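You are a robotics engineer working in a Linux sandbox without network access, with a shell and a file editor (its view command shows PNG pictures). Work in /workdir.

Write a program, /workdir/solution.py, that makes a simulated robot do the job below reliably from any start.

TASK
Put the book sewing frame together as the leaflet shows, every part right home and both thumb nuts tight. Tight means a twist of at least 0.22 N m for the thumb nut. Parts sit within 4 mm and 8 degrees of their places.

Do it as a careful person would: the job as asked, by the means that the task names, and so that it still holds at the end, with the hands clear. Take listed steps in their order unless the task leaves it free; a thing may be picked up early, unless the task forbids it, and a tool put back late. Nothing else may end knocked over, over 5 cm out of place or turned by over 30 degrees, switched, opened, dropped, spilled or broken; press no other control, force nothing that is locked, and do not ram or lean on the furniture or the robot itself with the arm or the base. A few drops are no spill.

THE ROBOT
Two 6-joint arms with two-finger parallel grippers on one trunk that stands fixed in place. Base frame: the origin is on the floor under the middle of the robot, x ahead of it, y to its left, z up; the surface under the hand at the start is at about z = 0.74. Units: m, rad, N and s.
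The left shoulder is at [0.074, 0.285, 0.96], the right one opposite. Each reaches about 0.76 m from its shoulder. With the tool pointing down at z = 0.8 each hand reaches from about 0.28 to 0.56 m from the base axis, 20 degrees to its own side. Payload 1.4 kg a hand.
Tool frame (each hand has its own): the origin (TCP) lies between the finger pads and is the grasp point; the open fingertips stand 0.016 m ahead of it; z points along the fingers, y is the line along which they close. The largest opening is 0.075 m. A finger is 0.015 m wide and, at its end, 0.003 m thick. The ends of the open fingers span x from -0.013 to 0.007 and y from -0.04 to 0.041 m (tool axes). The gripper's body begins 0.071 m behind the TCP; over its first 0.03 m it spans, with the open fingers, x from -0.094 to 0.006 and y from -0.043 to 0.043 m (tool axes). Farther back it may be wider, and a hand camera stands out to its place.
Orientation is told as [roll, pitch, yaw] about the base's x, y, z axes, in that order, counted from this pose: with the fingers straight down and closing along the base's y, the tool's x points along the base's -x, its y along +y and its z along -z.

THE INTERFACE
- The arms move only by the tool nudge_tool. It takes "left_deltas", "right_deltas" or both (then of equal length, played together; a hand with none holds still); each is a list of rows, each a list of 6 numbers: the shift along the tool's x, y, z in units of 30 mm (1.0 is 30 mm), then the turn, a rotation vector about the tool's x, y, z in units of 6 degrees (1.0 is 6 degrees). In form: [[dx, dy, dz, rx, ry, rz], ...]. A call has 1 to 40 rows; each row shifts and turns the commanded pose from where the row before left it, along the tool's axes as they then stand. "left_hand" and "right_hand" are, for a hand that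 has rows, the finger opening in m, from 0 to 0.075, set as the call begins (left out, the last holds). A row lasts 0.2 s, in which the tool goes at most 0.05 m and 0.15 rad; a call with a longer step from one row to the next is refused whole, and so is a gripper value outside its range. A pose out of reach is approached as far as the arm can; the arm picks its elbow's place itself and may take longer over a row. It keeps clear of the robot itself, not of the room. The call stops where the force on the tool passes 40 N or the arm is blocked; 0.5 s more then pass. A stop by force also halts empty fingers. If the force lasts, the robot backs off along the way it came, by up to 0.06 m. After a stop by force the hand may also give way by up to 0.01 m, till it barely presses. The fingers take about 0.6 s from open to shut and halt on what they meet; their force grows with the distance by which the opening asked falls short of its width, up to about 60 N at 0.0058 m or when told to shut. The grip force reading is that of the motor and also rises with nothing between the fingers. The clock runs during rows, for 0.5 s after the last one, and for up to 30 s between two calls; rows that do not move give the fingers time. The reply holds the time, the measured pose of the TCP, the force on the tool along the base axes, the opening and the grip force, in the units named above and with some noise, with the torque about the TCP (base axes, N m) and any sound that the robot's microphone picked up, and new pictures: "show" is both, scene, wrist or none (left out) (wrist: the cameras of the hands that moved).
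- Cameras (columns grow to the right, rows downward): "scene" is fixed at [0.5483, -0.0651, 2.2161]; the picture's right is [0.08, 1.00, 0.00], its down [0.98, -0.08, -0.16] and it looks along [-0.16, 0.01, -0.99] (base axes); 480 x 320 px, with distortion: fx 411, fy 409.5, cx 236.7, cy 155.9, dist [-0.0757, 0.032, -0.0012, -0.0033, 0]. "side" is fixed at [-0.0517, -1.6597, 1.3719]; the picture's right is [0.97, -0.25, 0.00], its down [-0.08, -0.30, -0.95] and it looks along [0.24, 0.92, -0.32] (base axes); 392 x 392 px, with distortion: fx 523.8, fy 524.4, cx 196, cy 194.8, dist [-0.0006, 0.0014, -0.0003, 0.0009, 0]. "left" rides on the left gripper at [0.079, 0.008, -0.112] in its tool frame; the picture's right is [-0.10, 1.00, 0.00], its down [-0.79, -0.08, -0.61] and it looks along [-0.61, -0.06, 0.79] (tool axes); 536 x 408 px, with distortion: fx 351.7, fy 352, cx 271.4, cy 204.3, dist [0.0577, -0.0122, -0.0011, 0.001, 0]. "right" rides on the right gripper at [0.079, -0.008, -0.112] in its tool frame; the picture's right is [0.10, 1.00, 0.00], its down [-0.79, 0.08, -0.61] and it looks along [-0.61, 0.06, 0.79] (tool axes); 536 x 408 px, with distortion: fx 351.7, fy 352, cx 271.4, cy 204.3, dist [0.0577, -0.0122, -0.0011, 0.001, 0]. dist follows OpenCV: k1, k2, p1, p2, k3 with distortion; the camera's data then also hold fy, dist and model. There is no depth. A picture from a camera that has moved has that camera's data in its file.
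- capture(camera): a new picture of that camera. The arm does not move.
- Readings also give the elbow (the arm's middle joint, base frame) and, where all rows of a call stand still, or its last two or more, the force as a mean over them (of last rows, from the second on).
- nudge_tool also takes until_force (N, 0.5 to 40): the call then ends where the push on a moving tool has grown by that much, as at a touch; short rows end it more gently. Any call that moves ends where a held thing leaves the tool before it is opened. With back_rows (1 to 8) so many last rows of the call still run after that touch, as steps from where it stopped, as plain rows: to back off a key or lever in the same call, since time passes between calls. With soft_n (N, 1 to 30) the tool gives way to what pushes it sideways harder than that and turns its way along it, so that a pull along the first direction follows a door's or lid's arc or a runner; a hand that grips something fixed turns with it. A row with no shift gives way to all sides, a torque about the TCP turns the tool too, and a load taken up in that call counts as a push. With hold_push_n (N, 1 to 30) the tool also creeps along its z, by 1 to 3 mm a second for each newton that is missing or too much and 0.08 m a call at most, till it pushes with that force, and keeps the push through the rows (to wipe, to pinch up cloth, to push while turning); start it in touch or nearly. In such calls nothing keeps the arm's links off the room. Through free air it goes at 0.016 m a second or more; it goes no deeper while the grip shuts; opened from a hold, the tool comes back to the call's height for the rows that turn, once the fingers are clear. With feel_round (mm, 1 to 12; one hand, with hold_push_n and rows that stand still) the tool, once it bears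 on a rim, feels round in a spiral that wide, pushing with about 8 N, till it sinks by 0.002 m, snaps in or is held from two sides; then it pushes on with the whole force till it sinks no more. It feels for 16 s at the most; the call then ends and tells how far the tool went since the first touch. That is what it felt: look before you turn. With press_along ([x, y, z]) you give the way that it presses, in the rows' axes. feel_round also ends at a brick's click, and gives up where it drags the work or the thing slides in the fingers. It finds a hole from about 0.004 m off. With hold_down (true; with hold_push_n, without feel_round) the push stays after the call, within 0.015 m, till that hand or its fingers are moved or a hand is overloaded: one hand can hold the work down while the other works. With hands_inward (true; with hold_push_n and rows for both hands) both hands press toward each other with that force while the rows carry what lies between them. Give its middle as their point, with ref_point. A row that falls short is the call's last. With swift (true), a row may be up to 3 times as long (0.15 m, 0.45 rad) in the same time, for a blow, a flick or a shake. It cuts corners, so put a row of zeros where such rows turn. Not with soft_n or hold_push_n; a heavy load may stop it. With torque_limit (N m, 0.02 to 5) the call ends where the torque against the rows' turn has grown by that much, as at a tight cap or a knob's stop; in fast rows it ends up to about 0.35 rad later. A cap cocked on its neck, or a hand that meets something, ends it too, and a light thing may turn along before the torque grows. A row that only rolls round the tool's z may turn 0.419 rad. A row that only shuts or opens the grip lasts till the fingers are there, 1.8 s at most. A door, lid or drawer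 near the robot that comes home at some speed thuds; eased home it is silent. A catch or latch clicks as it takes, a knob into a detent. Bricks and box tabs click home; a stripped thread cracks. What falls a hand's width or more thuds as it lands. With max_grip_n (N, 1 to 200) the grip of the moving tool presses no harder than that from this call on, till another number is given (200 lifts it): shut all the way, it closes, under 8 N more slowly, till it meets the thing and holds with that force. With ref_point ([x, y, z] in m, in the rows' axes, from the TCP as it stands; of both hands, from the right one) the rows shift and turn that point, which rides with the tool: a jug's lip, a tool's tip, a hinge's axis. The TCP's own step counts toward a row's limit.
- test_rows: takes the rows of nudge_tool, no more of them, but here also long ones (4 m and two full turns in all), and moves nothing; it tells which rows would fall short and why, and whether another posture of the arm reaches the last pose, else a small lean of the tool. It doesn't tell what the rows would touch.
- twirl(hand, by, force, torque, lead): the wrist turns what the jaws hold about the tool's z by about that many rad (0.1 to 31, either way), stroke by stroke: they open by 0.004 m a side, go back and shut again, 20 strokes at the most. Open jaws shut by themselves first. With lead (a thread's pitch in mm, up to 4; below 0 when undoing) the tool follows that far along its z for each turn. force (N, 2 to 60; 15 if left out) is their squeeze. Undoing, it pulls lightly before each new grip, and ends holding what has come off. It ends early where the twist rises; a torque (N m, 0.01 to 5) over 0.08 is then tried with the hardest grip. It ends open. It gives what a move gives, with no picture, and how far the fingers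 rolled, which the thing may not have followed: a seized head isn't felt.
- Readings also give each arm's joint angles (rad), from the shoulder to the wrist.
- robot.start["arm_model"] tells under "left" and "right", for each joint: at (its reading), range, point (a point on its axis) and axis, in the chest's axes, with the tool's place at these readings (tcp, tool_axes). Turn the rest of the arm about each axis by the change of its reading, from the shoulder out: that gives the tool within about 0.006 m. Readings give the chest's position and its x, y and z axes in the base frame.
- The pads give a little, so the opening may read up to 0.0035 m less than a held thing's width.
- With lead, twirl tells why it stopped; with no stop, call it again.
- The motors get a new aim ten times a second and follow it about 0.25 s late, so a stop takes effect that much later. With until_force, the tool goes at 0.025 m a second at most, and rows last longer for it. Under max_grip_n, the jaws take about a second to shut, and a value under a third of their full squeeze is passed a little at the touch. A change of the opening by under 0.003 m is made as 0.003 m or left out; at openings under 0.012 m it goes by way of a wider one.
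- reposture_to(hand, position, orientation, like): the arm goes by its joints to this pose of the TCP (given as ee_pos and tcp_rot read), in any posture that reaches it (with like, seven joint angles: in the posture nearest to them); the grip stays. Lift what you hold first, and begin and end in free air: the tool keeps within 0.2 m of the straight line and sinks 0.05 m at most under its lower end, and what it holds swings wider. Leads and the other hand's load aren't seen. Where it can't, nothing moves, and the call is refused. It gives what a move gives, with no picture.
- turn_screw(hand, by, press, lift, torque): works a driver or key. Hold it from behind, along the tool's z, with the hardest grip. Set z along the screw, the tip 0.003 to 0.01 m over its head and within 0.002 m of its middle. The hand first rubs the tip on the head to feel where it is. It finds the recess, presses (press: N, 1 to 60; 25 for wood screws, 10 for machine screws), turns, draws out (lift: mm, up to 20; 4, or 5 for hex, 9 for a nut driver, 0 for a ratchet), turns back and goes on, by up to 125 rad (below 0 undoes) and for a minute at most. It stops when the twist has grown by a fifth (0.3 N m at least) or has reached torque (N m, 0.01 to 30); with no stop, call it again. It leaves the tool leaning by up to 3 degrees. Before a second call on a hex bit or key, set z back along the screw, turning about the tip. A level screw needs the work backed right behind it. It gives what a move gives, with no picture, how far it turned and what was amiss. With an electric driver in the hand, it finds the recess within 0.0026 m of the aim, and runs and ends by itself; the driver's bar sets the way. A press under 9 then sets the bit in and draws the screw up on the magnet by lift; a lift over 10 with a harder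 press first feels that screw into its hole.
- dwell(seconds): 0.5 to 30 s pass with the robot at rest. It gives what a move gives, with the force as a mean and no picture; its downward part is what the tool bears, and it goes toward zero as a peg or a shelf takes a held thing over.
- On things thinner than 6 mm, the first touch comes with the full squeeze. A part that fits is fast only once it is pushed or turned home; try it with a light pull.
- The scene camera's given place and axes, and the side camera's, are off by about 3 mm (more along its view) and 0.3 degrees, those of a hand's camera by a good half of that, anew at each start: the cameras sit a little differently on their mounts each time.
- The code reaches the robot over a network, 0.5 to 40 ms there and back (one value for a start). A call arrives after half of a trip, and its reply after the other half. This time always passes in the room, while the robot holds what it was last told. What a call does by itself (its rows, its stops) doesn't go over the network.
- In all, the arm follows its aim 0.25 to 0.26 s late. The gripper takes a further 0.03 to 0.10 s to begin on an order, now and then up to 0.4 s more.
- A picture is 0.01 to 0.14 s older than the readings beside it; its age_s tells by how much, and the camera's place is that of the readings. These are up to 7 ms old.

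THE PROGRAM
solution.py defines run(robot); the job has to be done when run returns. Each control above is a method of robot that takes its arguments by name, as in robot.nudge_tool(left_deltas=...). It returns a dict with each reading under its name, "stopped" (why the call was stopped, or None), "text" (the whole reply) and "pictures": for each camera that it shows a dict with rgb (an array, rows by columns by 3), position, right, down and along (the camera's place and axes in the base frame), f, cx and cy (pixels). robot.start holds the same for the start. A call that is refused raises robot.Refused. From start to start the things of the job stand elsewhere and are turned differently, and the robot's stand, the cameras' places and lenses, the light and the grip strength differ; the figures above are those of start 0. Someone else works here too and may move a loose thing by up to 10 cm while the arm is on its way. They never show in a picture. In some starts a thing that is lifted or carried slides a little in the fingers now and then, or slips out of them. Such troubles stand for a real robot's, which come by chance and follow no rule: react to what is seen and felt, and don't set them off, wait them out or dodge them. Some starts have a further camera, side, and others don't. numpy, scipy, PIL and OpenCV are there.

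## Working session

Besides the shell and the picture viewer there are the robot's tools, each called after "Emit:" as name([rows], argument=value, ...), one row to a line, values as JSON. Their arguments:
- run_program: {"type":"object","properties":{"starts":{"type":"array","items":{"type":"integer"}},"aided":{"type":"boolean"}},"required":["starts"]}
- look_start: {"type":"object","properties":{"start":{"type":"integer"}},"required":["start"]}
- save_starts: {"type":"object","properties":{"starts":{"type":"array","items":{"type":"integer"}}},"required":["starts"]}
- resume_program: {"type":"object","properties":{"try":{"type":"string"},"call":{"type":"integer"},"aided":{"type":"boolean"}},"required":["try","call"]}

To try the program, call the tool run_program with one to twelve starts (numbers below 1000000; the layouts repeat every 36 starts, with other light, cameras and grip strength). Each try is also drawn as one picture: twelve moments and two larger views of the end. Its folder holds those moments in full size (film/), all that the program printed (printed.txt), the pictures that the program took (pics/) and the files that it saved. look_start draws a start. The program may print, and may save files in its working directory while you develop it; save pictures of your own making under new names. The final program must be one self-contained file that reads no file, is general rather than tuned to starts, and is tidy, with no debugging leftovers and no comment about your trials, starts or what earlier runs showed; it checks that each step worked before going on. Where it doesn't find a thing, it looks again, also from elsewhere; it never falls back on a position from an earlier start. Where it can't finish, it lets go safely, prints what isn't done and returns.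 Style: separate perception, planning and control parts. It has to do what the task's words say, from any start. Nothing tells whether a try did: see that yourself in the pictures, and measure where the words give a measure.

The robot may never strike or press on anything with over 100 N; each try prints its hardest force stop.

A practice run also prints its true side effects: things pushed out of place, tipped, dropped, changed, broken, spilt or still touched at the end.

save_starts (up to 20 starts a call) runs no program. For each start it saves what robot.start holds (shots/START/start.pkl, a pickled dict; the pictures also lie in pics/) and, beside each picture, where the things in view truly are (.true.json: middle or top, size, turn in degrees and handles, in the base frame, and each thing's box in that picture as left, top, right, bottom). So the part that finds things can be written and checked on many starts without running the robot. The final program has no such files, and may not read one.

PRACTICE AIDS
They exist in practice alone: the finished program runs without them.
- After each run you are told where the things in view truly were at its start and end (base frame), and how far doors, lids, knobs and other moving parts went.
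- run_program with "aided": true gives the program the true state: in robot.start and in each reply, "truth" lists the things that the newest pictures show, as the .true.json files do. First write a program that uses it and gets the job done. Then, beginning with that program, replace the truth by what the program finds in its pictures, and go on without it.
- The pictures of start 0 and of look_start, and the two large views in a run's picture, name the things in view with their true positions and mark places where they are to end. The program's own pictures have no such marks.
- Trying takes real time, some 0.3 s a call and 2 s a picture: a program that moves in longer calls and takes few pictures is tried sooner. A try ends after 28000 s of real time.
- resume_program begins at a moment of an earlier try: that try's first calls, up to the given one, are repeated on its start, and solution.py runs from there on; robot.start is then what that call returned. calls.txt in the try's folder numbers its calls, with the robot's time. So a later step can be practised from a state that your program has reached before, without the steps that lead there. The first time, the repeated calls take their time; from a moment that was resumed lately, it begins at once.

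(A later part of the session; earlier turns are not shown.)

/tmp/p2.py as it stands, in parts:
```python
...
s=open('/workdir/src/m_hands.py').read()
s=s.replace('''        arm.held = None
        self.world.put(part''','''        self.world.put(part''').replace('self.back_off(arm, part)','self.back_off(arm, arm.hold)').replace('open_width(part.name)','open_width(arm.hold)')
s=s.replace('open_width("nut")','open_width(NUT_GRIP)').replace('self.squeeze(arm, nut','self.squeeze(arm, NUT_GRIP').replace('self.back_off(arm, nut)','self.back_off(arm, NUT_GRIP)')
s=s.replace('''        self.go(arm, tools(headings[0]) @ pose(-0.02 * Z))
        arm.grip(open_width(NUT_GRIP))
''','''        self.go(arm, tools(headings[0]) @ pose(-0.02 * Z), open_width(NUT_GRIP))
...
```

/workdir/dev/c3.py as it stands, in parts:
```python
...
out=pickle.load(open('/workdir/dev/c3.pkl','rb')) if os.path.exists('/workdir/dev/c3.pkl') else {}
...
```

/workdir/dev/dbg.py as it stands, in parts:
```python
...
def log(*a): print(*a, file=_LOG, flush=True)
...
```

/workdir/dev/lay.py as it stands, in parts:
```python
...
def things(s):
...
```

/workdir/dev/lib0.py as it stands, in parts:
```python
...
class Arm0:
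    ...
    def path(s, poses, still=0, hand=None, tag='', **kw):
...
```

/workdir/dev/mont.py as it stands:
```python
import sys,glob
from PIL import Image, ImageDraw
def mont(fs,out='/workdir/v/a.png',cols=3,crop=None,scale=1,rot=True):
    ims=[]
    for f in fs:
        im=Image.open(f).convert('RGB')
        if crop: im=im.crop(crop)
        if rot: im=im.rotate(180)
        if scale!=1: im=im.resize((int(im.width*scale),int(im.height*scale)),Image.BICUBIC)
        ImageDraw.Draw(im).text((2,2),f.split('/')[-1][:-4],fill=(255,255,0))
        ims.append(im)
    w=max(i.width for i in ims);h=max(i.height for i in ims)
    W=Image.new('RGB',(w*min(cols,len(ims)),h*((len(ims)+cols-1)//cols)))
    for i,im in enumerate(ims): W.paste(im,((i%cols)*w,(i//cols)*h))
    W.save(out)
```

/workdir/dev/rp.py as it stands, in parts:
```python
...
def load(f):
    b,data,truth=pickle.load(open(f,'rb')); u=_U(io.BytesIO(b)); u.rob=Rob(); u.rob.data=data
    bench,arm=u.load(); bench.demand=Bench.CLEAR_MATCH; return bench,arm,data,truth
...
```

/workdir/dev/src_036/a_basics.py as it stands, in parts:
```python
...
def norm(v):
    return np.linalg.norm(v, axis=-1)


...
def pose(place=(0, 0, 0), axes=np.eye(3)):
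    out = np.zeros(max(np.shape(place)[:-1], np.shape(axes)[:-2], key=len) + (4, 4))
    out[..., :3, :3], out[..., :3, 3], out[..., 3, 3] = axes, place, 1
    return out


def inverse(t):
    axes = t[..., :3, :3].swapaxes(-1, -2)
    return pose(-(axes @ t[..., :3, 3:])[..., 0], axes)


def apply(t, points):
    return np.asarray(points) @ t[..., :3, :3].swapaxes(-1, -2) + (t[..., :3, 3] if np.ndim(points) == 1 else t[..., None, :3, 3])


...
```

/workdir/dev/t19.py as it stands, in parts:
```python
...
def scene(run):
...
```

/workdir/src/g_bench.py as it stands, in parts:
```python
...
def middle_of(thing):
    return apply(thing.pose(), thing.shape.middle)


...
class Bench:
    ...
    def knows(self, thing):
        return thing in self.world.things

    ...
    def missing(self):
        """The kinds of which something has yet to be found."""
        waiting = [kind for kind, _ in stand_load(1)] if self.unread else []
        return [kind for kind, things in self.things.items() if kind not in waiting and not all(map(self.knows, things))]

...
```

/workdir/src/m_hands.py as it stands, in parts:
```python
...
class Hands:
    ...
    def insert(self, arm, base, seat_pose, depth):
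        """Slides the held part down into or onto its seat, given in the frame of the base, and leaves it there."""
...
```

Emit:
run_program(starts=[1,3,5,10,12,13,18,30], aided=true)

```text
start 1: the program ran to its end; ended at 1260 s after 775 calls; force stops 0; side effects: none; picture: runs/038_start1/film.png
truly, at the start (base frame, m): frame bed middle [0.548, 0.147, 0.753], turned -83.0 degrees; tape anchor middle [0.462, 0.429, 0.773], turned -88.0 degrees; tape hanger middle [0.584, 0.364, 0.748], turned -179.0 degrees; tape anchor middle [0.464, 0.369, 0.773], turned -88.0 degrees; tape hanger middle [0.356, 0.582, 0.747], turned -92.0 degrees; tape anchor middle [0.493, -0.193, 0.773], turned -81.0 degrees; tape hanger middle [0.327, -0.044, 0.747], turned -142.0 degrees; tape anchor middle [0.484, -0.133, 0.773], turned -81.0 degrees; tape hanger middle [0.34, -0.201, 0.747], turned -173.0 degrees; upright middle [0.535, 0.494, 0.84], turned -88.0 degrees; height collar middle [0.462, 0.491, 0.778], turned -88.0 degrees; upright middle [0.577, -0.242, 0.84], turned -81.0 degrees; height collar middle [0.505, -0.253, 0.778], turned -81.0 degrees; crossbar middle [0.347, 0.258, 0.748], turned -83.0 degrees; thumb nut middle [0.632, 0.482, 0.749], turned -117.0 degrees; thumb nut middle [0.322, 0.042, 0.749], turned 42.0 degrees
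truly, at the end (base frame, m): frame bed middle [0.44, 0.153, 0.753], turned -79.0 degrees; tape anchor middle [0.385, 0.226, 0.771], turned -79.0 degrees; tape hanger middle [0.329, 0.49, 0.747], turned -138.0 degrees; tape anchor middle [0.395, 0.173, 0.771], turned -79.0 degrees; tape hanger middle [0.356, 0.582, 0.747], turned -92.0 degrees; tape anchor middle [0.416, 0.066, 0.771], turned -79.0 degrees; tape hanger middle [0.369, -0.197, 0.747], turned -139.0 degrees; tape anchor middle [0.405, 0.119, 0.771], turned -79.0 degrees; tape hanger middle [0.365, -0.376, 0.747], turned 148.0 degrees; upright middle [0.377, 0.454, 0.766], turned -84.0 degrees; height collar middle [0.458, 0.496, 0.778], turned -84.0 degrees; upright middle [0.577, -0.242, 0.84], turned -81.0 degrees; height collar middle [0.505, -0.253, 0.778], turned -81.0 degrees; crossbar middle [0.309, -0.1, 0.748], turned -91.0 degrees; thumb nut middle [0.632, 0.482, 0.749], turned -117.0 degrees; thumb nut middle [0.305, 0.149, 0.749], turned 66.0 degrees

start 3: the program ran to its end; ended at 1469 s after 769 calls; force stops 0; side effects: none; picture: runs/038_start3/film.png
truly, at the start (base frame, m): frame bed middle [0.477, 0.168, 0.753], turned -85.0 degrees; tape anchor middle [0.378, 0.5, 0.773], turned -102.0 degrees; tape hanger middle [0.64, 0.486, 0.747], turned -30.0 degrees; tape anchor middle [0.366, 0.442, 0.773], turned -102.0 degrees; tape hanger middle [0.274, 0.385, 0.747], turned 6.0 degrees; tape anchor middle [0.445, -0.201, 0.773], turned -107.0 degrees; tape hanger middle [0.337, -0.099, 0.747], turned 7.0 degrees; tape anchor middle [0.462, -0.144, 0.773], turned -107.0 degrees; tape hanger middle [0.454, -0.042, 0.747], turned -24.0 degrees; upright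 middle [0.465, 0.545, 0.84], turned -102.0 degrees; height collar middle [0.394, 0.56, 0.778], turned -102.0 degrees; upright middle [0.498, -0.283, 0.84], turned -107.0 degrees; height collar middle [0.428, -0.261, 0.778], turned -107.0 degrees; crossbar middle [0.32, 0.143, 0.748], turned 84.0 degrees; thumb nut middle [0.249, 0.198, 0.749], turned 119.0 degrees; thumb nut middle [0.26, -0.252, 0.749], turned -23.0 degrees
truly, at the end (base frame, m): frame bed middle [0.477, 0.168, 0.753], turned -85.0 degrees; tape anchor middle [0.43, 0.246, 0.771], turned -85.0 degrees; tape hanger middle [0.293, 0.533, 0.747], turned -112.0 degrees; tape anchor middle [0.434, 0.192, 0.771], turned -85.0 degrees; tape hanger middle [0.274, 0.385, 0.747], turned 6.0 degrees; tape anchor middle [0.443, 0.084, 0.771], turned -85.0 degrees; tape hanger middle [0.337, -0.099, 0.747], turned 7.0 degrees; tape anchor middle [0.439, 0.139, 0.771], turned -85.0 degrees; tape hanger middle [0.356, -0.282, 0.747], turned -15.0 degrees; upright middle [0.425, 0.297, 0.838], turned -175.0 degrees; height collar middle [0.394, 0.56, 0.778], turned -102.0 degrees; upright middle [0.481, -0.23, 0.782], turned -8.0 degrees; height collar middle [0.428, -0.261, 0.778], turned -107.0 degrees; crossbar middle [0.32, 0.143, 0.748], turned 84.0 degrees; thumb nut middle [0.249, 0.198, 0.749], turned 119.0 degrees; thumb nut middle [0.26, -0.252, 0.749], turned -23.0 degrees

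start 5: the program ran to its end; ended at 1214 s after 653 calls; force stops 0; side effects: frame nut on the floor; picture: runs/038_start5/film.png
truly, at the start (base frame, m): frame bed middle [0.52, 0.032, 0.753], turned -81.0 degrees; tape anchor middle [0.453, 0.313, 0.773], turned -91.0 degrees; tape hanger middle [0.62, 0.454, 0.747], turned 88.0 degrees; tape anchor middle [0.452, 0.253, 0.773], turned -91.0 degrees; tape hanger middle [0.329, 0.244, 0.747], turned -135.0 degrees; tape anchor middle [0.488, -0.303, 0.773], turned -105.0 degrees; tape hanger middle [0.407, -0.226, 0.747], turned 5.0 degrees; tape anchor middle [0.503, -0.245, 0.773], turned -105.0 degrees; tape hanger middle [0.634, -0.481, 0.747], turned -172.0 degrees; upright middle [0.53, 0.373, 0.84], turned -91.0 degrees; height collar middle [0.457, 0.375, 0.778], turned -91.0 degrees; upright middle [0.545, -0.382, 0.84], turned -105.0 degrees; height collar middle [0.474, -0.363, 0.778], turned -105.0 degrees; crossbar middle [0.321, 0.025, 0.748], turned -79.0 degrees; thumb nut middle [0.304, 0.341, 0.749], turned -63.0 degrees; thumb nut middle [0.388, -0.323, 0.749], turned 91.0 degrees
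truly, at the end (base frame, m):

start 10: the program ran to its end; ended at 1341 s after 711 calls; force stops 0; side effects: none; picture: runs/038_start10/film.png
truly, at the start (base frame, m): frame bed middle [0.564, -0.008, 0.753], turned -97.0 degrees; tape anchor middle [0.448, 0.314, 0.773], turned -88.0 degrees; tape hanger middle [0.438, 0.483, 0.747], turned -156.0 degrees; tape anchor middle [0.449, 0.254, 0.773], turned -88.0 degrees; tape hanger middle [0.384, 0.158, 0.747], turned 158.0 degrees; tape anchor middle [0.523, -0.331, 0.773], turned -97.0 degrees; tape hanger middle [0.37, 0.042, 0.747], turned 106.0 degrees; tape anchor middle [0.531, -0.271, 0.773], turned -97.0 degrees; tape hanger middle [0.372, -0.219, 0.747], turned -130.0 degrees; upright middle [0.521, 0.378, 0.84], turned -88.0 degrees; height collar middle [0.448, 0.376, 0.778], turned -88.0 degrees; upright middle [0.589, -0.402, 0.84], turned -97.0 degrees; height collar middle [0.517, -0.393, 0.778], turned -97.0 degrees; crossbar middle [0.438, -0.038, 0.748], turned 90.0 degrees; thumb nut middle [0.332, 0.322, 0.749], turned -127.0 degrees; thumb nut middle [0.429, -0.286, 0.749], turned 76.0 degrees
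truly, at the end (base frame, m): frame bed middle [0.45, -0.002, 0.753], turned -93.0 degrees; tape anchor middle [0.414, 0.081, 0.771], turned -93.0 degrees; tape hanger middle [0.438, 0.483, 0.747], turned -156.0 degrees; tape anchor middle [0.412, 0.027, 0.771], turned -93.0 degrees; tape hanger middle [0.372, 0.381, 0.747], turned -167.0 degrees; tape anchor middle [0.405, -0.082, 0.771], turned -93.0 degrees; tape hanger middle [0.325, 0.14, 0.747], turned -34.0 degrees; tape anchor middle [0.408, -0.028, 0.771], turned -93.0 degrees; tape hanger middle [0.386, -0.312, 0.747], turned 2.0 degrees; upright middle [0.417, 0.131, 0.838], turned -3.0 degrees; height collar middle [0.448, 0.376, 0.778], turned -88.0 degrees; upright middle [0.389, -0.218, 0.756], turned -95.0 degrees; height collar middle [0.517, -0.393, 0.778], turned -97.0 degrees; crossbar middle [0.288, -0.096, 0.748], turned 90.0 degrees; thumb nut middle [0.332, 0.323, 0.749], turned -128.0 degrees; thumb nut middle [0.429, -0.286, 0.749], turned 76.0 degrees

start 12: the program ran to its end; ended at 1456 s after 690 calls; force stops 0; side effects: none; picture: runs/038_start12/film.png
truly, at the start (base frame, m): frame bed middle [0.499, 0.021, 0.753], turned -72.0 degrees; tape anchor middle [0.392, 0.37, 0.773], turned -87.0 degrees; tape hanger middle [0.507, 0.564, 0.747], turned -99.0 degrees; tape anchor middle [0.396, 0.31, 0.773], turned -87.0 degrees; tape hanger middle [0.575, 0.365, 0.747], turned -94.0 degrees; tape anchor middle [0.333, -0.293, 0.773], turned -92.0 degrees; tape hanger middle [0.678, -0.149, 0.747], turned -47.0 degrees; tape anchor middle [0.335, -0.233, 0.773], turned -92.0 degrees; tape hanger middle [0.631, -0.204, 0.747], turned 120.0 degrees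; upright middle [0.464, 0.436, 0.84], turned -87.0 degrees; height collar middle [0.391, 0.432, 0.778], turned -87.0 degrees; upright middle [0.406, -0.357, 0.84], turned -92.0 degrees; height collar middle [0.333, -0.355, 0.778], turned -92.0 degrees; crossbar middle [0.284, 0.119, 0.748], turned -97.0 degrees; thumb nut middle [0.465, 0.236, 0.749], turned 90.0 degrees; thumb nut middle [0.304, -0.148, 0.749], turned -35.0 degrees
truly, at the end (base frame, m): frame bed middle [0.45, 0.029, 0.753], turned -76.0 degrees; tape anchor middle [0.392, 0.098, 0.771], turned -77.0 degrees; tape hanger middle [0.327, 0.51, 0.747], turned -132.0 degrees; tape anchor middle [0.405, 0.046, 0.771], turned -77.0 degrees; tape hanger middle [0.575, 0.365, 0.747], turned -94.0 degrees; tape anchor middle [0.43, -0.06, 0.771], turned -76.0 degrees; tape hanger middle [0.28, -0.501, 0.747], turned -75.0 degrees; tape anchor middle [0.418, -0.008, 0.771], turned -77.0 degrees; tape hanger middle [0.631, -0.204, 0.747], turned 120.0 degrees; upright middle [0.239, 0.267, 0.759], turned 89.0 degrees; height collar middle [0.391, 0.432, 0.778], turned -87.0 degrees; upright middle [0.406, -0.357, 0.84], turned -92.0 degrees; height collar middle [0.333, -0.355, 0.778], turned -92.0 degrees; crossbar middle [0.284, 0.119, 0.748], turned -97.0 degrees; thumb nut middle [0.465, 0.236, 0.749], turned 90.0 degrees; thumb nut middle [0.304, -0.148, 0.749], turned -35.0 degrees

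start 13: the program ran to its end; ended at 1239 s after 648 calls; force stops 0; side effects: none; picture: runs/038_start13/film.png
truly, at the start (base frame, m): frame bed middle [0.491, 0.184, 0.753], turned -76.0 degrees; tape anchor middle [0.457, 0.472, 0.773], turned -81.0 degrees; tape hanger middle [0.383, 0.459, 0.747], turned 13.0 degrees; tape anchor middle [0.467, 0.413, 0.773], turned -81.0 degrees; tape hanger middle [0.259, 0.536, 0.747], turned -168.0 degrees; tape anchor middle [0.339, -0.199, 0.773], turned -76.0 degrees; tape hanger middle [0.456, -0.049, 0.747], turned -179.0 degrees; tape anchor middle [0.325, -0.141, 0.773], turned -76.0 degrees; tape hanger middle [0.569, -0.064, 0.747], turned 179.0 degrees; upright middle [0.522, 0.545, 0.84], turned -81.0 degrees; height collar middle [0.449, 0.534, 0.778], turned -81.0 degrees; upright middle [0.427, -0.242, 0.84], turned -76.0 degrees; height collar middle [0.356, -0.259, 0.778], turned -76.0 degrees; crossbar middle [0.302, 0.165, 0.748], turned -103.0 degrees; thumb nut middle [0.289, 0.442, 0.749], turned 146.0 degrees; thumb nut middle [0.285, -0.035, 0.749], turned -101.0 degrees
truly, at the end (base frame, m): frame bed middle [0.438, 0.107, 0.753], turned -79.0 degrees; tape anchor middle [0.383, 0.18, 0.771], turned -79.0 degrees; tape hanger middle [0.383, 0.459, 0.747], turned 13.0 degrees; tape anchor middle [0.394, 0.126, 0.771], turned -81.0 degrees; tape hanger middle [0.259, 0.536, 0.747], turned -168.0 degrees; tape anchor middle [0.414, 0.02, 0.771], turned -79.0 degrees; tape hanger middle [0.365, -0.387, 0.747], turned 20.0 degrees; tape anchor middle [0.404, 0.072, 0.771], turned -79.0 degrees; tape hanger middle [0.356, -0.479, 0.747], turned -25.0 degrees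; upright middle [0.416, 0.14, 0.78], turned -169.0 degrees; height collar middle [0.449, 0.534, 0.778], turned -81.0 degrees; upright middle [0.427, -0.242, 0.84], turned -76.0 degrees; height collar middle [0.356, -0.259, 0.778], turned -76.0 degrees; crossbar middle [0.302, 0.165, 0.748], turned -102.0 degrees; thumb nut middle [0.289, 0.442, 0.749], turned 146.0 degrees; thumb nut middle [0.285, -0.035, 0.749], turned -101.0 degrees

start 18: the program ran to its end; ended at 864 s after 489 calls; force stops 0; side effects: none; picture: runs/038_start18/film.png
truly, at the start (base frame, m): frame bed middle [0.555, -0.031, 0.753], turned -77.0 degrees; tape anchor middle [0.436, 0.292, 0.773], turned -72.0 degrees; tape hanger middle [0.657, 0.223, 0.747], turned -74.0 degrees; tape anchor middle [0.455, 0.235, 0.773], turned -72.0 degrees; tape hanger middle [0.277, -0.043, 0.747], turned -148.0 degrees; tape anchor middle [0.416, -0.342, 0.773], turned -87.0 degrees; tape hanger middle [0.661, -0.325, 0.747], turned -36.0 degrees; tape anchor middle [0.412, -0.282, 0.773], turned -87.0 degrees; tape hanger middle [0.358, -0.476, 0.747], turned -100.0 degrees; upright middle [0.488, 0.374, 0.84], turned -72.0 degrees; height collar middle [0.419, 0.352, 0.778], turned -72.0 degrees; upright middle [0.494, -0.399, 0.84], turned -87.0 degrees; height collar middle [0.421, -0.403, 0.778], turned -87.0 degrees; crossbar middle [0.408, -0.001, 0.748], turned -88.0 degrees; thumb nut middle [0.325, 0.112, 0.749], turned 118.0 degrees; thumb nut middle [0.303, -0.315, 0.749], turned 53.0 degrees
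truly, at the end (base frame, m): frame bed middle [0.437, -0.059, 0.753], turned -90.0 degrees; tape anchor middle [0.396, 0.023, 0.771], turned -90.0 degrees; tape hanger middle [0.34, 0.255, 0.747], turned -37.0 degrees; tape anchor middle [0.396, -0.032, 0.771], turned -90.0 degrees; tape hanger middle [0.277, -0.043, 0.747], turned -148.0 degrees; tape anchor middle [0.397, -0.141, 0.771], turned -90.0 degrees; tape hanger middle [0.661, -0.325, 0.747], turned -36.0 degrees; tape anchor middle [0.397, -0.086, 0.771], turned -90.0 degrees; tape hanger middle [0.337, -0.451, 0.747], turned -31.0 degrees; upright middle [0.352, 0.208, 0.754], turned 74.0 degrees; height collar middle [0.419, 0.352, 0.778], turned -72.0 degrees; upright middle [0.494, -0.399, 0.84], turned -87.0 degrees; height collar middle [0.421, -0.403, 0.778], turned -87.0 degrees; crossbar middle [0.473, -0.53, 0.748], turned -147.0 degrees; thumb nut middle [0.324, 0.112, 0.749], turned 118.0 degrees; thumb nut middle [0.303, -0.315, 0.749], turned 53.0 degrees

start 30: the program ran to its end; ended at 517 s after 354 calls; force stops 0; side effects: none; picture: runs/038_start30/film.png
truly, at the start (base frame, m): frame bed middle [0.471, 0.045, 0.753], turned -96.0 degrees; tape anchor middle [0.309, 0.389, 0.773], turned -100.0 degrees; tape hanger middle [0.318, 0.06, 0.747], turned -33.0 degrees; tape anchor middle [0.298, 0.33, 0.773], turned -100.0 degrees; tape hanger middle [0.458, 0.295, 0.747], turned 90.0 degrees; tape anchor middle [0.378, -0.261, 0.773], turned -89.0 degrees; tape hanger middle [0.344, -0.172, 0.768], turned -150.0 degrees; tape anchor middle [0.376, -0.201, 0.773], turned -89.0 degrees; tape hanger middle [0.442, -0.15, 0.747], turned 81.0 degrees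; upright middle [0.394, 0.437, 0.84], turned -100.0 degrees; height collar middle [0.322, 0.45, 0.778], turned -100.0 degrees; upright middle [0.454, -0.321, 0.84], turned -89.0 degrees; height collar middle [0.381, -0.323, 0.778], turned -89.0 degrees; crossbar middle [0.248, 0.069, 0.748], turned 85.0 degrees; thumb nut middle [0.335, 0.166, 0.749], turned 51.0 degrees; thumb nut middle [0.277, -0.174, 0.749], turned 60.0 degrees
truly, at the end (base frame, m): frame bed middle [0.471, 0.045, 0.753], turned -96.0 degrees; tape anchor middle [0.439, 0.13, 0.771], turned -96.0 degrees; tape hanger middle [0.318, 0.06, 0.747], turned -33.0 degrees; tape anchor middle [0.434, 0.077, 0.771], turned -96.0 degrees; tape hanger middle [0.458, 0.295, 0.747], turned 90.0 degrees; tape anchor middle [0.422, -0.031, 0.771], turned -96.0 degrees; tape hanger middle [0.344, -0.172, 0.768], turned -150.0 degrees; tape anchor middle [0.428, 0.022, 0.771], turned -96.0 degrees; tape hanger middle [0.368, -0.411, 0.747], turned -55.0 degrees; upright middle [0.445, 0.181, 0.838], turned 175.0 degrees; height collar middle [0.322, 0.45, 0.778], turned -100.0 degrees; upright middle [0.417, -0.082, 0.838], turned -96.0 degrees; height collar middle [0.381, -0.323, 0.778], turned -89.0 degrees; crossbar middle [0.248, 0.069, 0.748], turned 85.0 degrees; thumb nut middle [0.335, 0.166, 0.749], turned 51.0 degrees; thumb nut middle [0.277, -0.174, 0.749], turned 60.0 degrees
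```

```bash
cd /workdir; cat > dev/s.sh <<'E'
#!/bin/bash
# s.sh RUNPREFIX : short summary of setbacks
for f in /workdir/runs/$1*/log.txt; do echo "$(basename $(dirname $f)): $(grep -h '!!\|FAILED\|CRASH\|DONE\|STOP' $f | sed -e "s/ \['[a-z_]*'[],].*//" -e 's/  !! SETBACK c[0-9]* //' -e 's/  !! //' -e 's/cannot be found/nf/' -e 's/is not where it was/gone/' -e 's/cannot be taken where it lies/untakeable/' -e 's/the //g' | cut -c1-110 | awk '{k=$0; sub(/^p[0-9]+ /,"",k); if(k==p){printf "+"} else printf " | %s",$0; p=k}')"; done
E
chmod +x dev/s.sh; dev/s.sh 038
```

```text
038_start1:  | p30 a hanger nf | p50 hanger gone | DROP upright[526 471 873] | p116 dropped | p138 a upright nf+++ | = FAILED a upright nf
038_start10:  | DROP upright[514 327 873] | p79 dropped | DROP upright[ 502 -230  888] | p106 dropped | p109 upright gone | p132 a upright nf++ | = FAILED upright gone
038_start12:  | p30 a hanger nf | DROP upright[393 166 877] | p87 dropped | p109 a upright nf+++ | = FAILED a upright nf
038_start13:  | DROP upright[396 242 904] | p65 dropped | p88 a upright nf+++ | = FAILED a upright nf
038_start18:  | DROP upright[440 144 882] | p91 dropped | p98 upright untakeable | p123 a upright nf | p125 upright untakeable+ | = FAILED upright untakeable
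038_start3:  | DROP upright[439 332 882] | p76 dropped | DROP upright[ 507 -131  885] | p101 dropped | p126 a upright nf+++ | = FAILED a upright nf
038_start30:  | DROP upright[422 290 886] | p53 dropped | DROP upright[ 459 -318  891] | p73 dropped | = STOP
038_start5:  | 240 nudge_tool ['stopped in row 8 (left hand): held thing left tool; commanded pose is now measured one'] | p63 left arm stopped: stopped in row 8 (left hand): held thing left tool; commanded pose is now measured one | p91 a upright nf | 372 nudge_tool ['heard: thud'] | p116 a upright nf++ | = FAILED a upright nf
```

```bash
cd /workdir && ls runs/038_start5/d*scene.jpg runs/038_start5/pics | head -12 | tr '\n' ' '; python - <<'E'
import sys; sys.path.insert(0,'dev')
from mont import mont
import glob
fs=sorted(glob.glob('runs/038_start5/d*scene.jpg'))[-4:-2]+[sorted(glob.glob(f'runs/038_start{s}/d*scene.jpg'))[-1] for s in (1,3,10,12,13,18)]
mont(fs,cols=2,crop=(100,120,860,520),scale=0.85,rot=False)
E
```

```text
runs/038_start5/d003_scene.jpg runs/038_start5/d010_scene.jpg runs/038_start5/d066_scene.jpg runs/038_start5/d094_scene.jpg runs/038_start5/d119_scene.jpg runs/038_start5/d144_scene.jpg runs/038_start5/d168_scene.jpg  runs/038_start5/pics: 000_left.json 000_left.png 000_right.json 
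```

View /workdir/v/a.png

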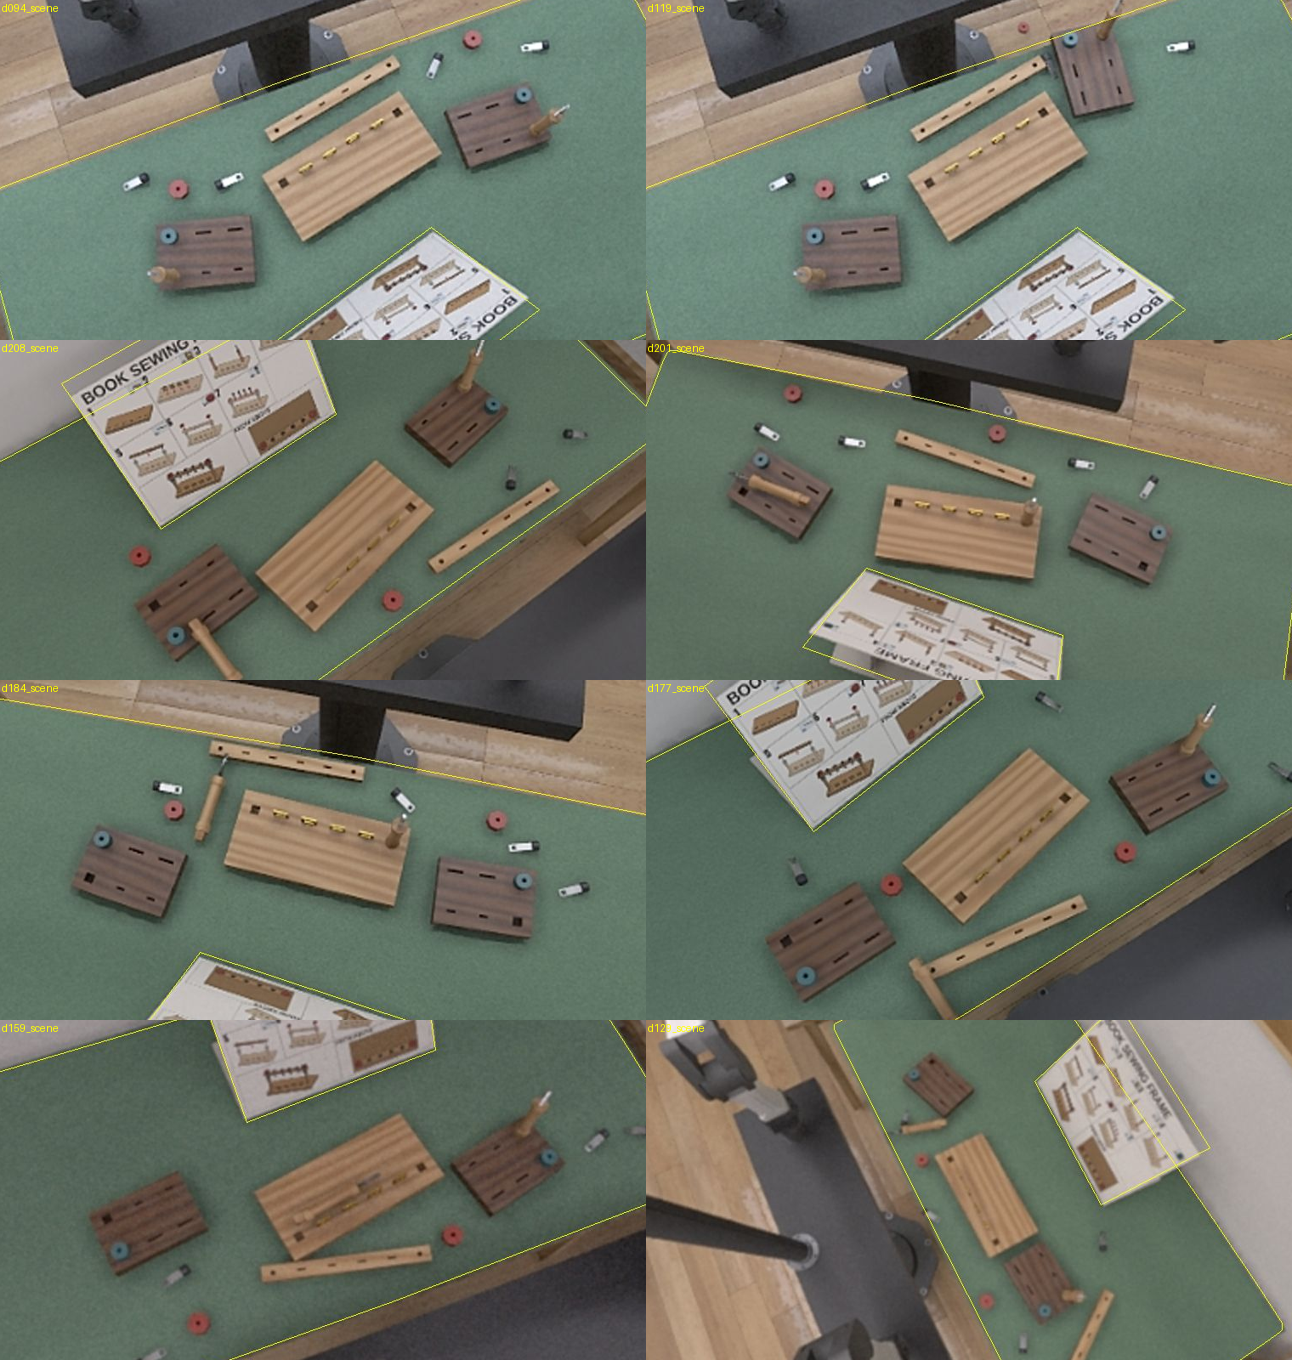

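```bash
cd /workdir && cat > dev/t33.py <<'E'
# list the dumped looks in which a missing part of a kind is truly in view -> /tmp/cases_KIND.pkl
exec(open('/workdir/dev/rp.py').read())
NAMES = dict(crossbar='crossbar', upright='upright', collar='height collar', nut='thumb nut', anchor='tape anchor', hanger='tape hanger')
kind=sys.argv[1]; out=[]
for d in sorted(sum((glob.glob('/workdir/runs/'+p) for p in sys.argv[2:]),[])):
    per={}
    for f in sorted(glob.glob(d+'/l[0-9]*.pkl')):
        bench,arm,data,truth=load(f)
        if kind not in bench.missing() or bench.unread: continue
        lens=bench.eyes.cameras[arm.side].pose()
        for t in truth:
            if t['name']!=NAMES[kind] or 'centre' not in t or any(norm(middle_of(x)-t['centre'])<0.012 for x in bench.things[kind] if bench.knows(x)): continue
            c=apply(inverse(lens),np.array(t['centre']))
            if abs(c[0]/c[2])<0.55 and -0.42<c[1]/c[2]<0.02 and norm(c)<0.45:
                per.setdefault(tuple(np.round(t['centre'],2)[:2]),[]).append((f,t))
    for k,v in per.items():
        print(d[-11:],np.array(v[0][1]['centre'])*1e3,v[0][1].get('tilt'),[f[-7:-4] for f,_ in v[:5]]); out.append(v[:5])
pickle.dump(out,open(f'/workdir/dev/cases_{kind}.pkl','wb'))
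E
python dev/t33.py upright '038*' && python - <<'E'
import sys,pickle,glob; sys.path.insert(0,'dev')
from mont import mont
C=pickle.load(open('dev/cases_upright.pkl','rb'))
fs=[glob.glob(c[0][0].replace('/l','/d')[:-4]+'_*.jpg')[0] for c in C if len(c)>2][:6]
print(fs); mont(fs,cols=2,crop=(0,0,1072,560),scale=0.62)
E
```

```text
/038_start1 [377. 454. 766.] 104 ['146', '148', '149', '165', '167']
038_start10 [ 389. -218.  756.] 88 ['108', '110', '111', '115', '133']
038_start12 [391. 167. 856.] 0 ['088', '089']
038_start12 [239. 267. 759.] 100 ['093', '117', '137', '156', '160']
038_start13 [397. 240. 856.] 0 ['066', '067']
038_start13 [416. 140. 780.] 90 ['074', '094', '118', '141', '169']
038_start18 [436. 142. 830.] 0 ['092', '093']
038_start18 [352. 208. 754.] 90 ['098', '099', '100', '106', '124']
/038_start3 [504. 418. 754.] 90 ['077']
/038_start3 [ 481. -230.  782.] 90 ['111', '128', '133', '152', '159']
038_start30 [415. 290. 830.] 1 ['054']
/038_start5 [529. 373. 840.] 0 ['064', '065', '075', '092', '093']
/038_start5 [542. 366. 840.] 0 ['100']
/038_start5 [280. 300. 841.] 8 ['103']
['/workdir/runs/038_start1/d146_left.jpg', '/workdir/runs/038_start10/d108_right.jpg', '/workdir/runs/038_start12/d093_left.jpg', '/workdir/runs/038_start13/d074_right.jpg', '/workdir/runs/038_start18/d098_left.jpg', '/workdir/runs/038_start3/d111_right.jpg']
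```

View /workdir/v/a.png

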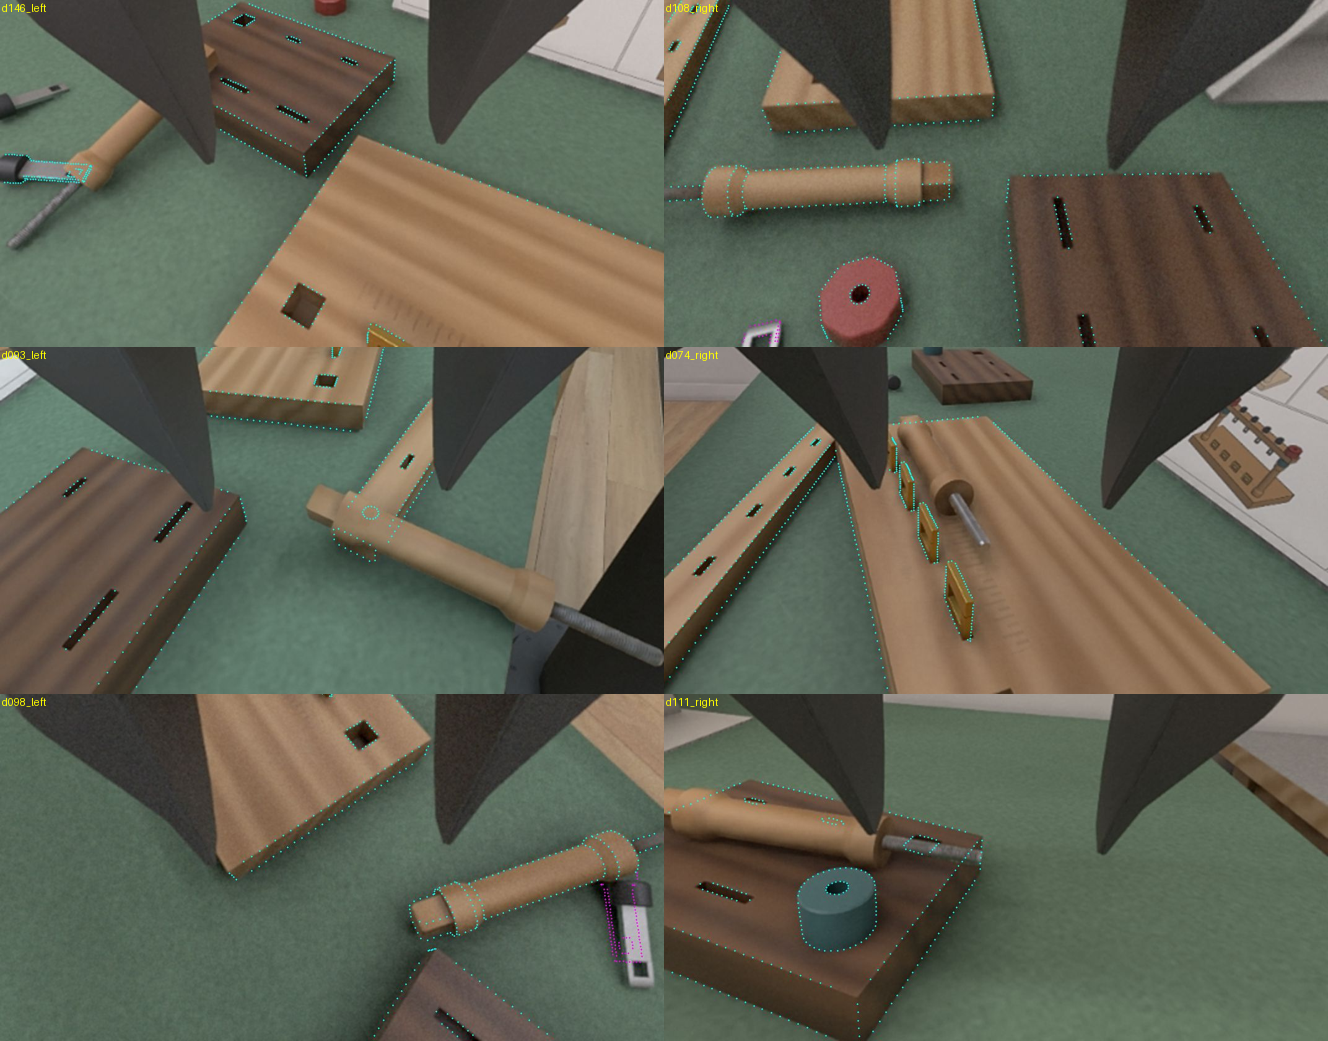

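```bash
cd /workdir && grep -n '^Edges\|^import\|^from' src/*.py | cut -d: -f3- && sed -n '/    def edges/,/^$/p' src/b_shapes.py | head -30 && grep -n 'FAINT\b.*=\|= range' src/b_shapes.py | head -3
```

```text
import contextlib
import functools
import itertools
import math
from collections import namedtuple
import cv2
import numpy as np
from scipy.ndimage import gaussian_filter1d, minimum_filter1d
from scipy.spatial.transform import Rotation
Edges = namedtuple("Edges", "points tangents outward kinds")
    def edges(self, eye, up=np.zeros(3)):
        """The edge samples that face an eye at this place. up is given for a shape that lies on the table."""
        c = self.corners
        core, tangent, first, second = c[:, 0:3], c[:, 3:6], c[:, 6:9], c[:, 9:12]
        kind, bevel, crease = c[:, 12].astype(int), c[:, 13:14], c[:, 14].astype(int)
        sight = unit(eye - core)
        a, b = (sight * first).sum(1), (sight * second).sum(1)
        out = unit(np.cross(tangent, sight))
        out *= np.sign((out * (first + second)).sum(1))[:, None]
        rim = (kind == HOLE) & (a > 0.15)
        outline = (kind != HOLE) & (a * b < 0) & ((crease >= 0) | (abs(a) > 0.55))
        inner = (crease > 0) & (np.minimum(a, b) > 0.2)
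        steel = kind == STEEL
        if steel.any():
            bright = sum((facing > 0) & (2 * facing * (face @ up) >= sight @ up) for face, facing in ((first, a), (second, b)))
            outline &= ~steel | (bright == 1) | (sight[:, 1] * (first + second)[:, 1] > 0.2)
            inner |= steel & (bright == 1) & (crease > 0) & (np.minimum(a, b) > 0)
            kind[steel] = crease[steel] = np.where(bright == 1, ANY, FAINT)[steel]
        points = core + bevel * np.where(inner[:, None], unit(first + second), out)
        out[rim] = second[rim]
        keep = rim | outline | inner
        found = [(points[keep], tangent[keep], out[keep], np.where(inner, crease, kind)[keep])]
        if len(self.rods):
            centre, radius = self.rods[:, :3], self.rods[:, 3:4]
            level = (eye - centre) * [1, 1, 0]
            near = np.minimum(radius / np.maximum(norm(level), 1e-6)[:, None], 1)
            for sign in (1, -1):
                out = near * unit(level) + sign * np.sqrt(1 - near ** 2) * np.cross(Z, unit(level))
                found.append((centre + radius * out, np.tile(Z, (len(out), 1)), out, self.rods[:, 4].astype(int)))
        return Edges(*(np.concatenate(column) for column in zip(*found)))
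8:WOOD, SHADED, WALNUT, HOLE, BRASS, TEAL, RED, BLACK, ANY, THREAD, FAINT, STEEL = range(12)
69:            self._edge((diameter / 2 * out + level * Z) * MM, np.cross(Z, out), out, out, FAINT, crease=FAINT)
```

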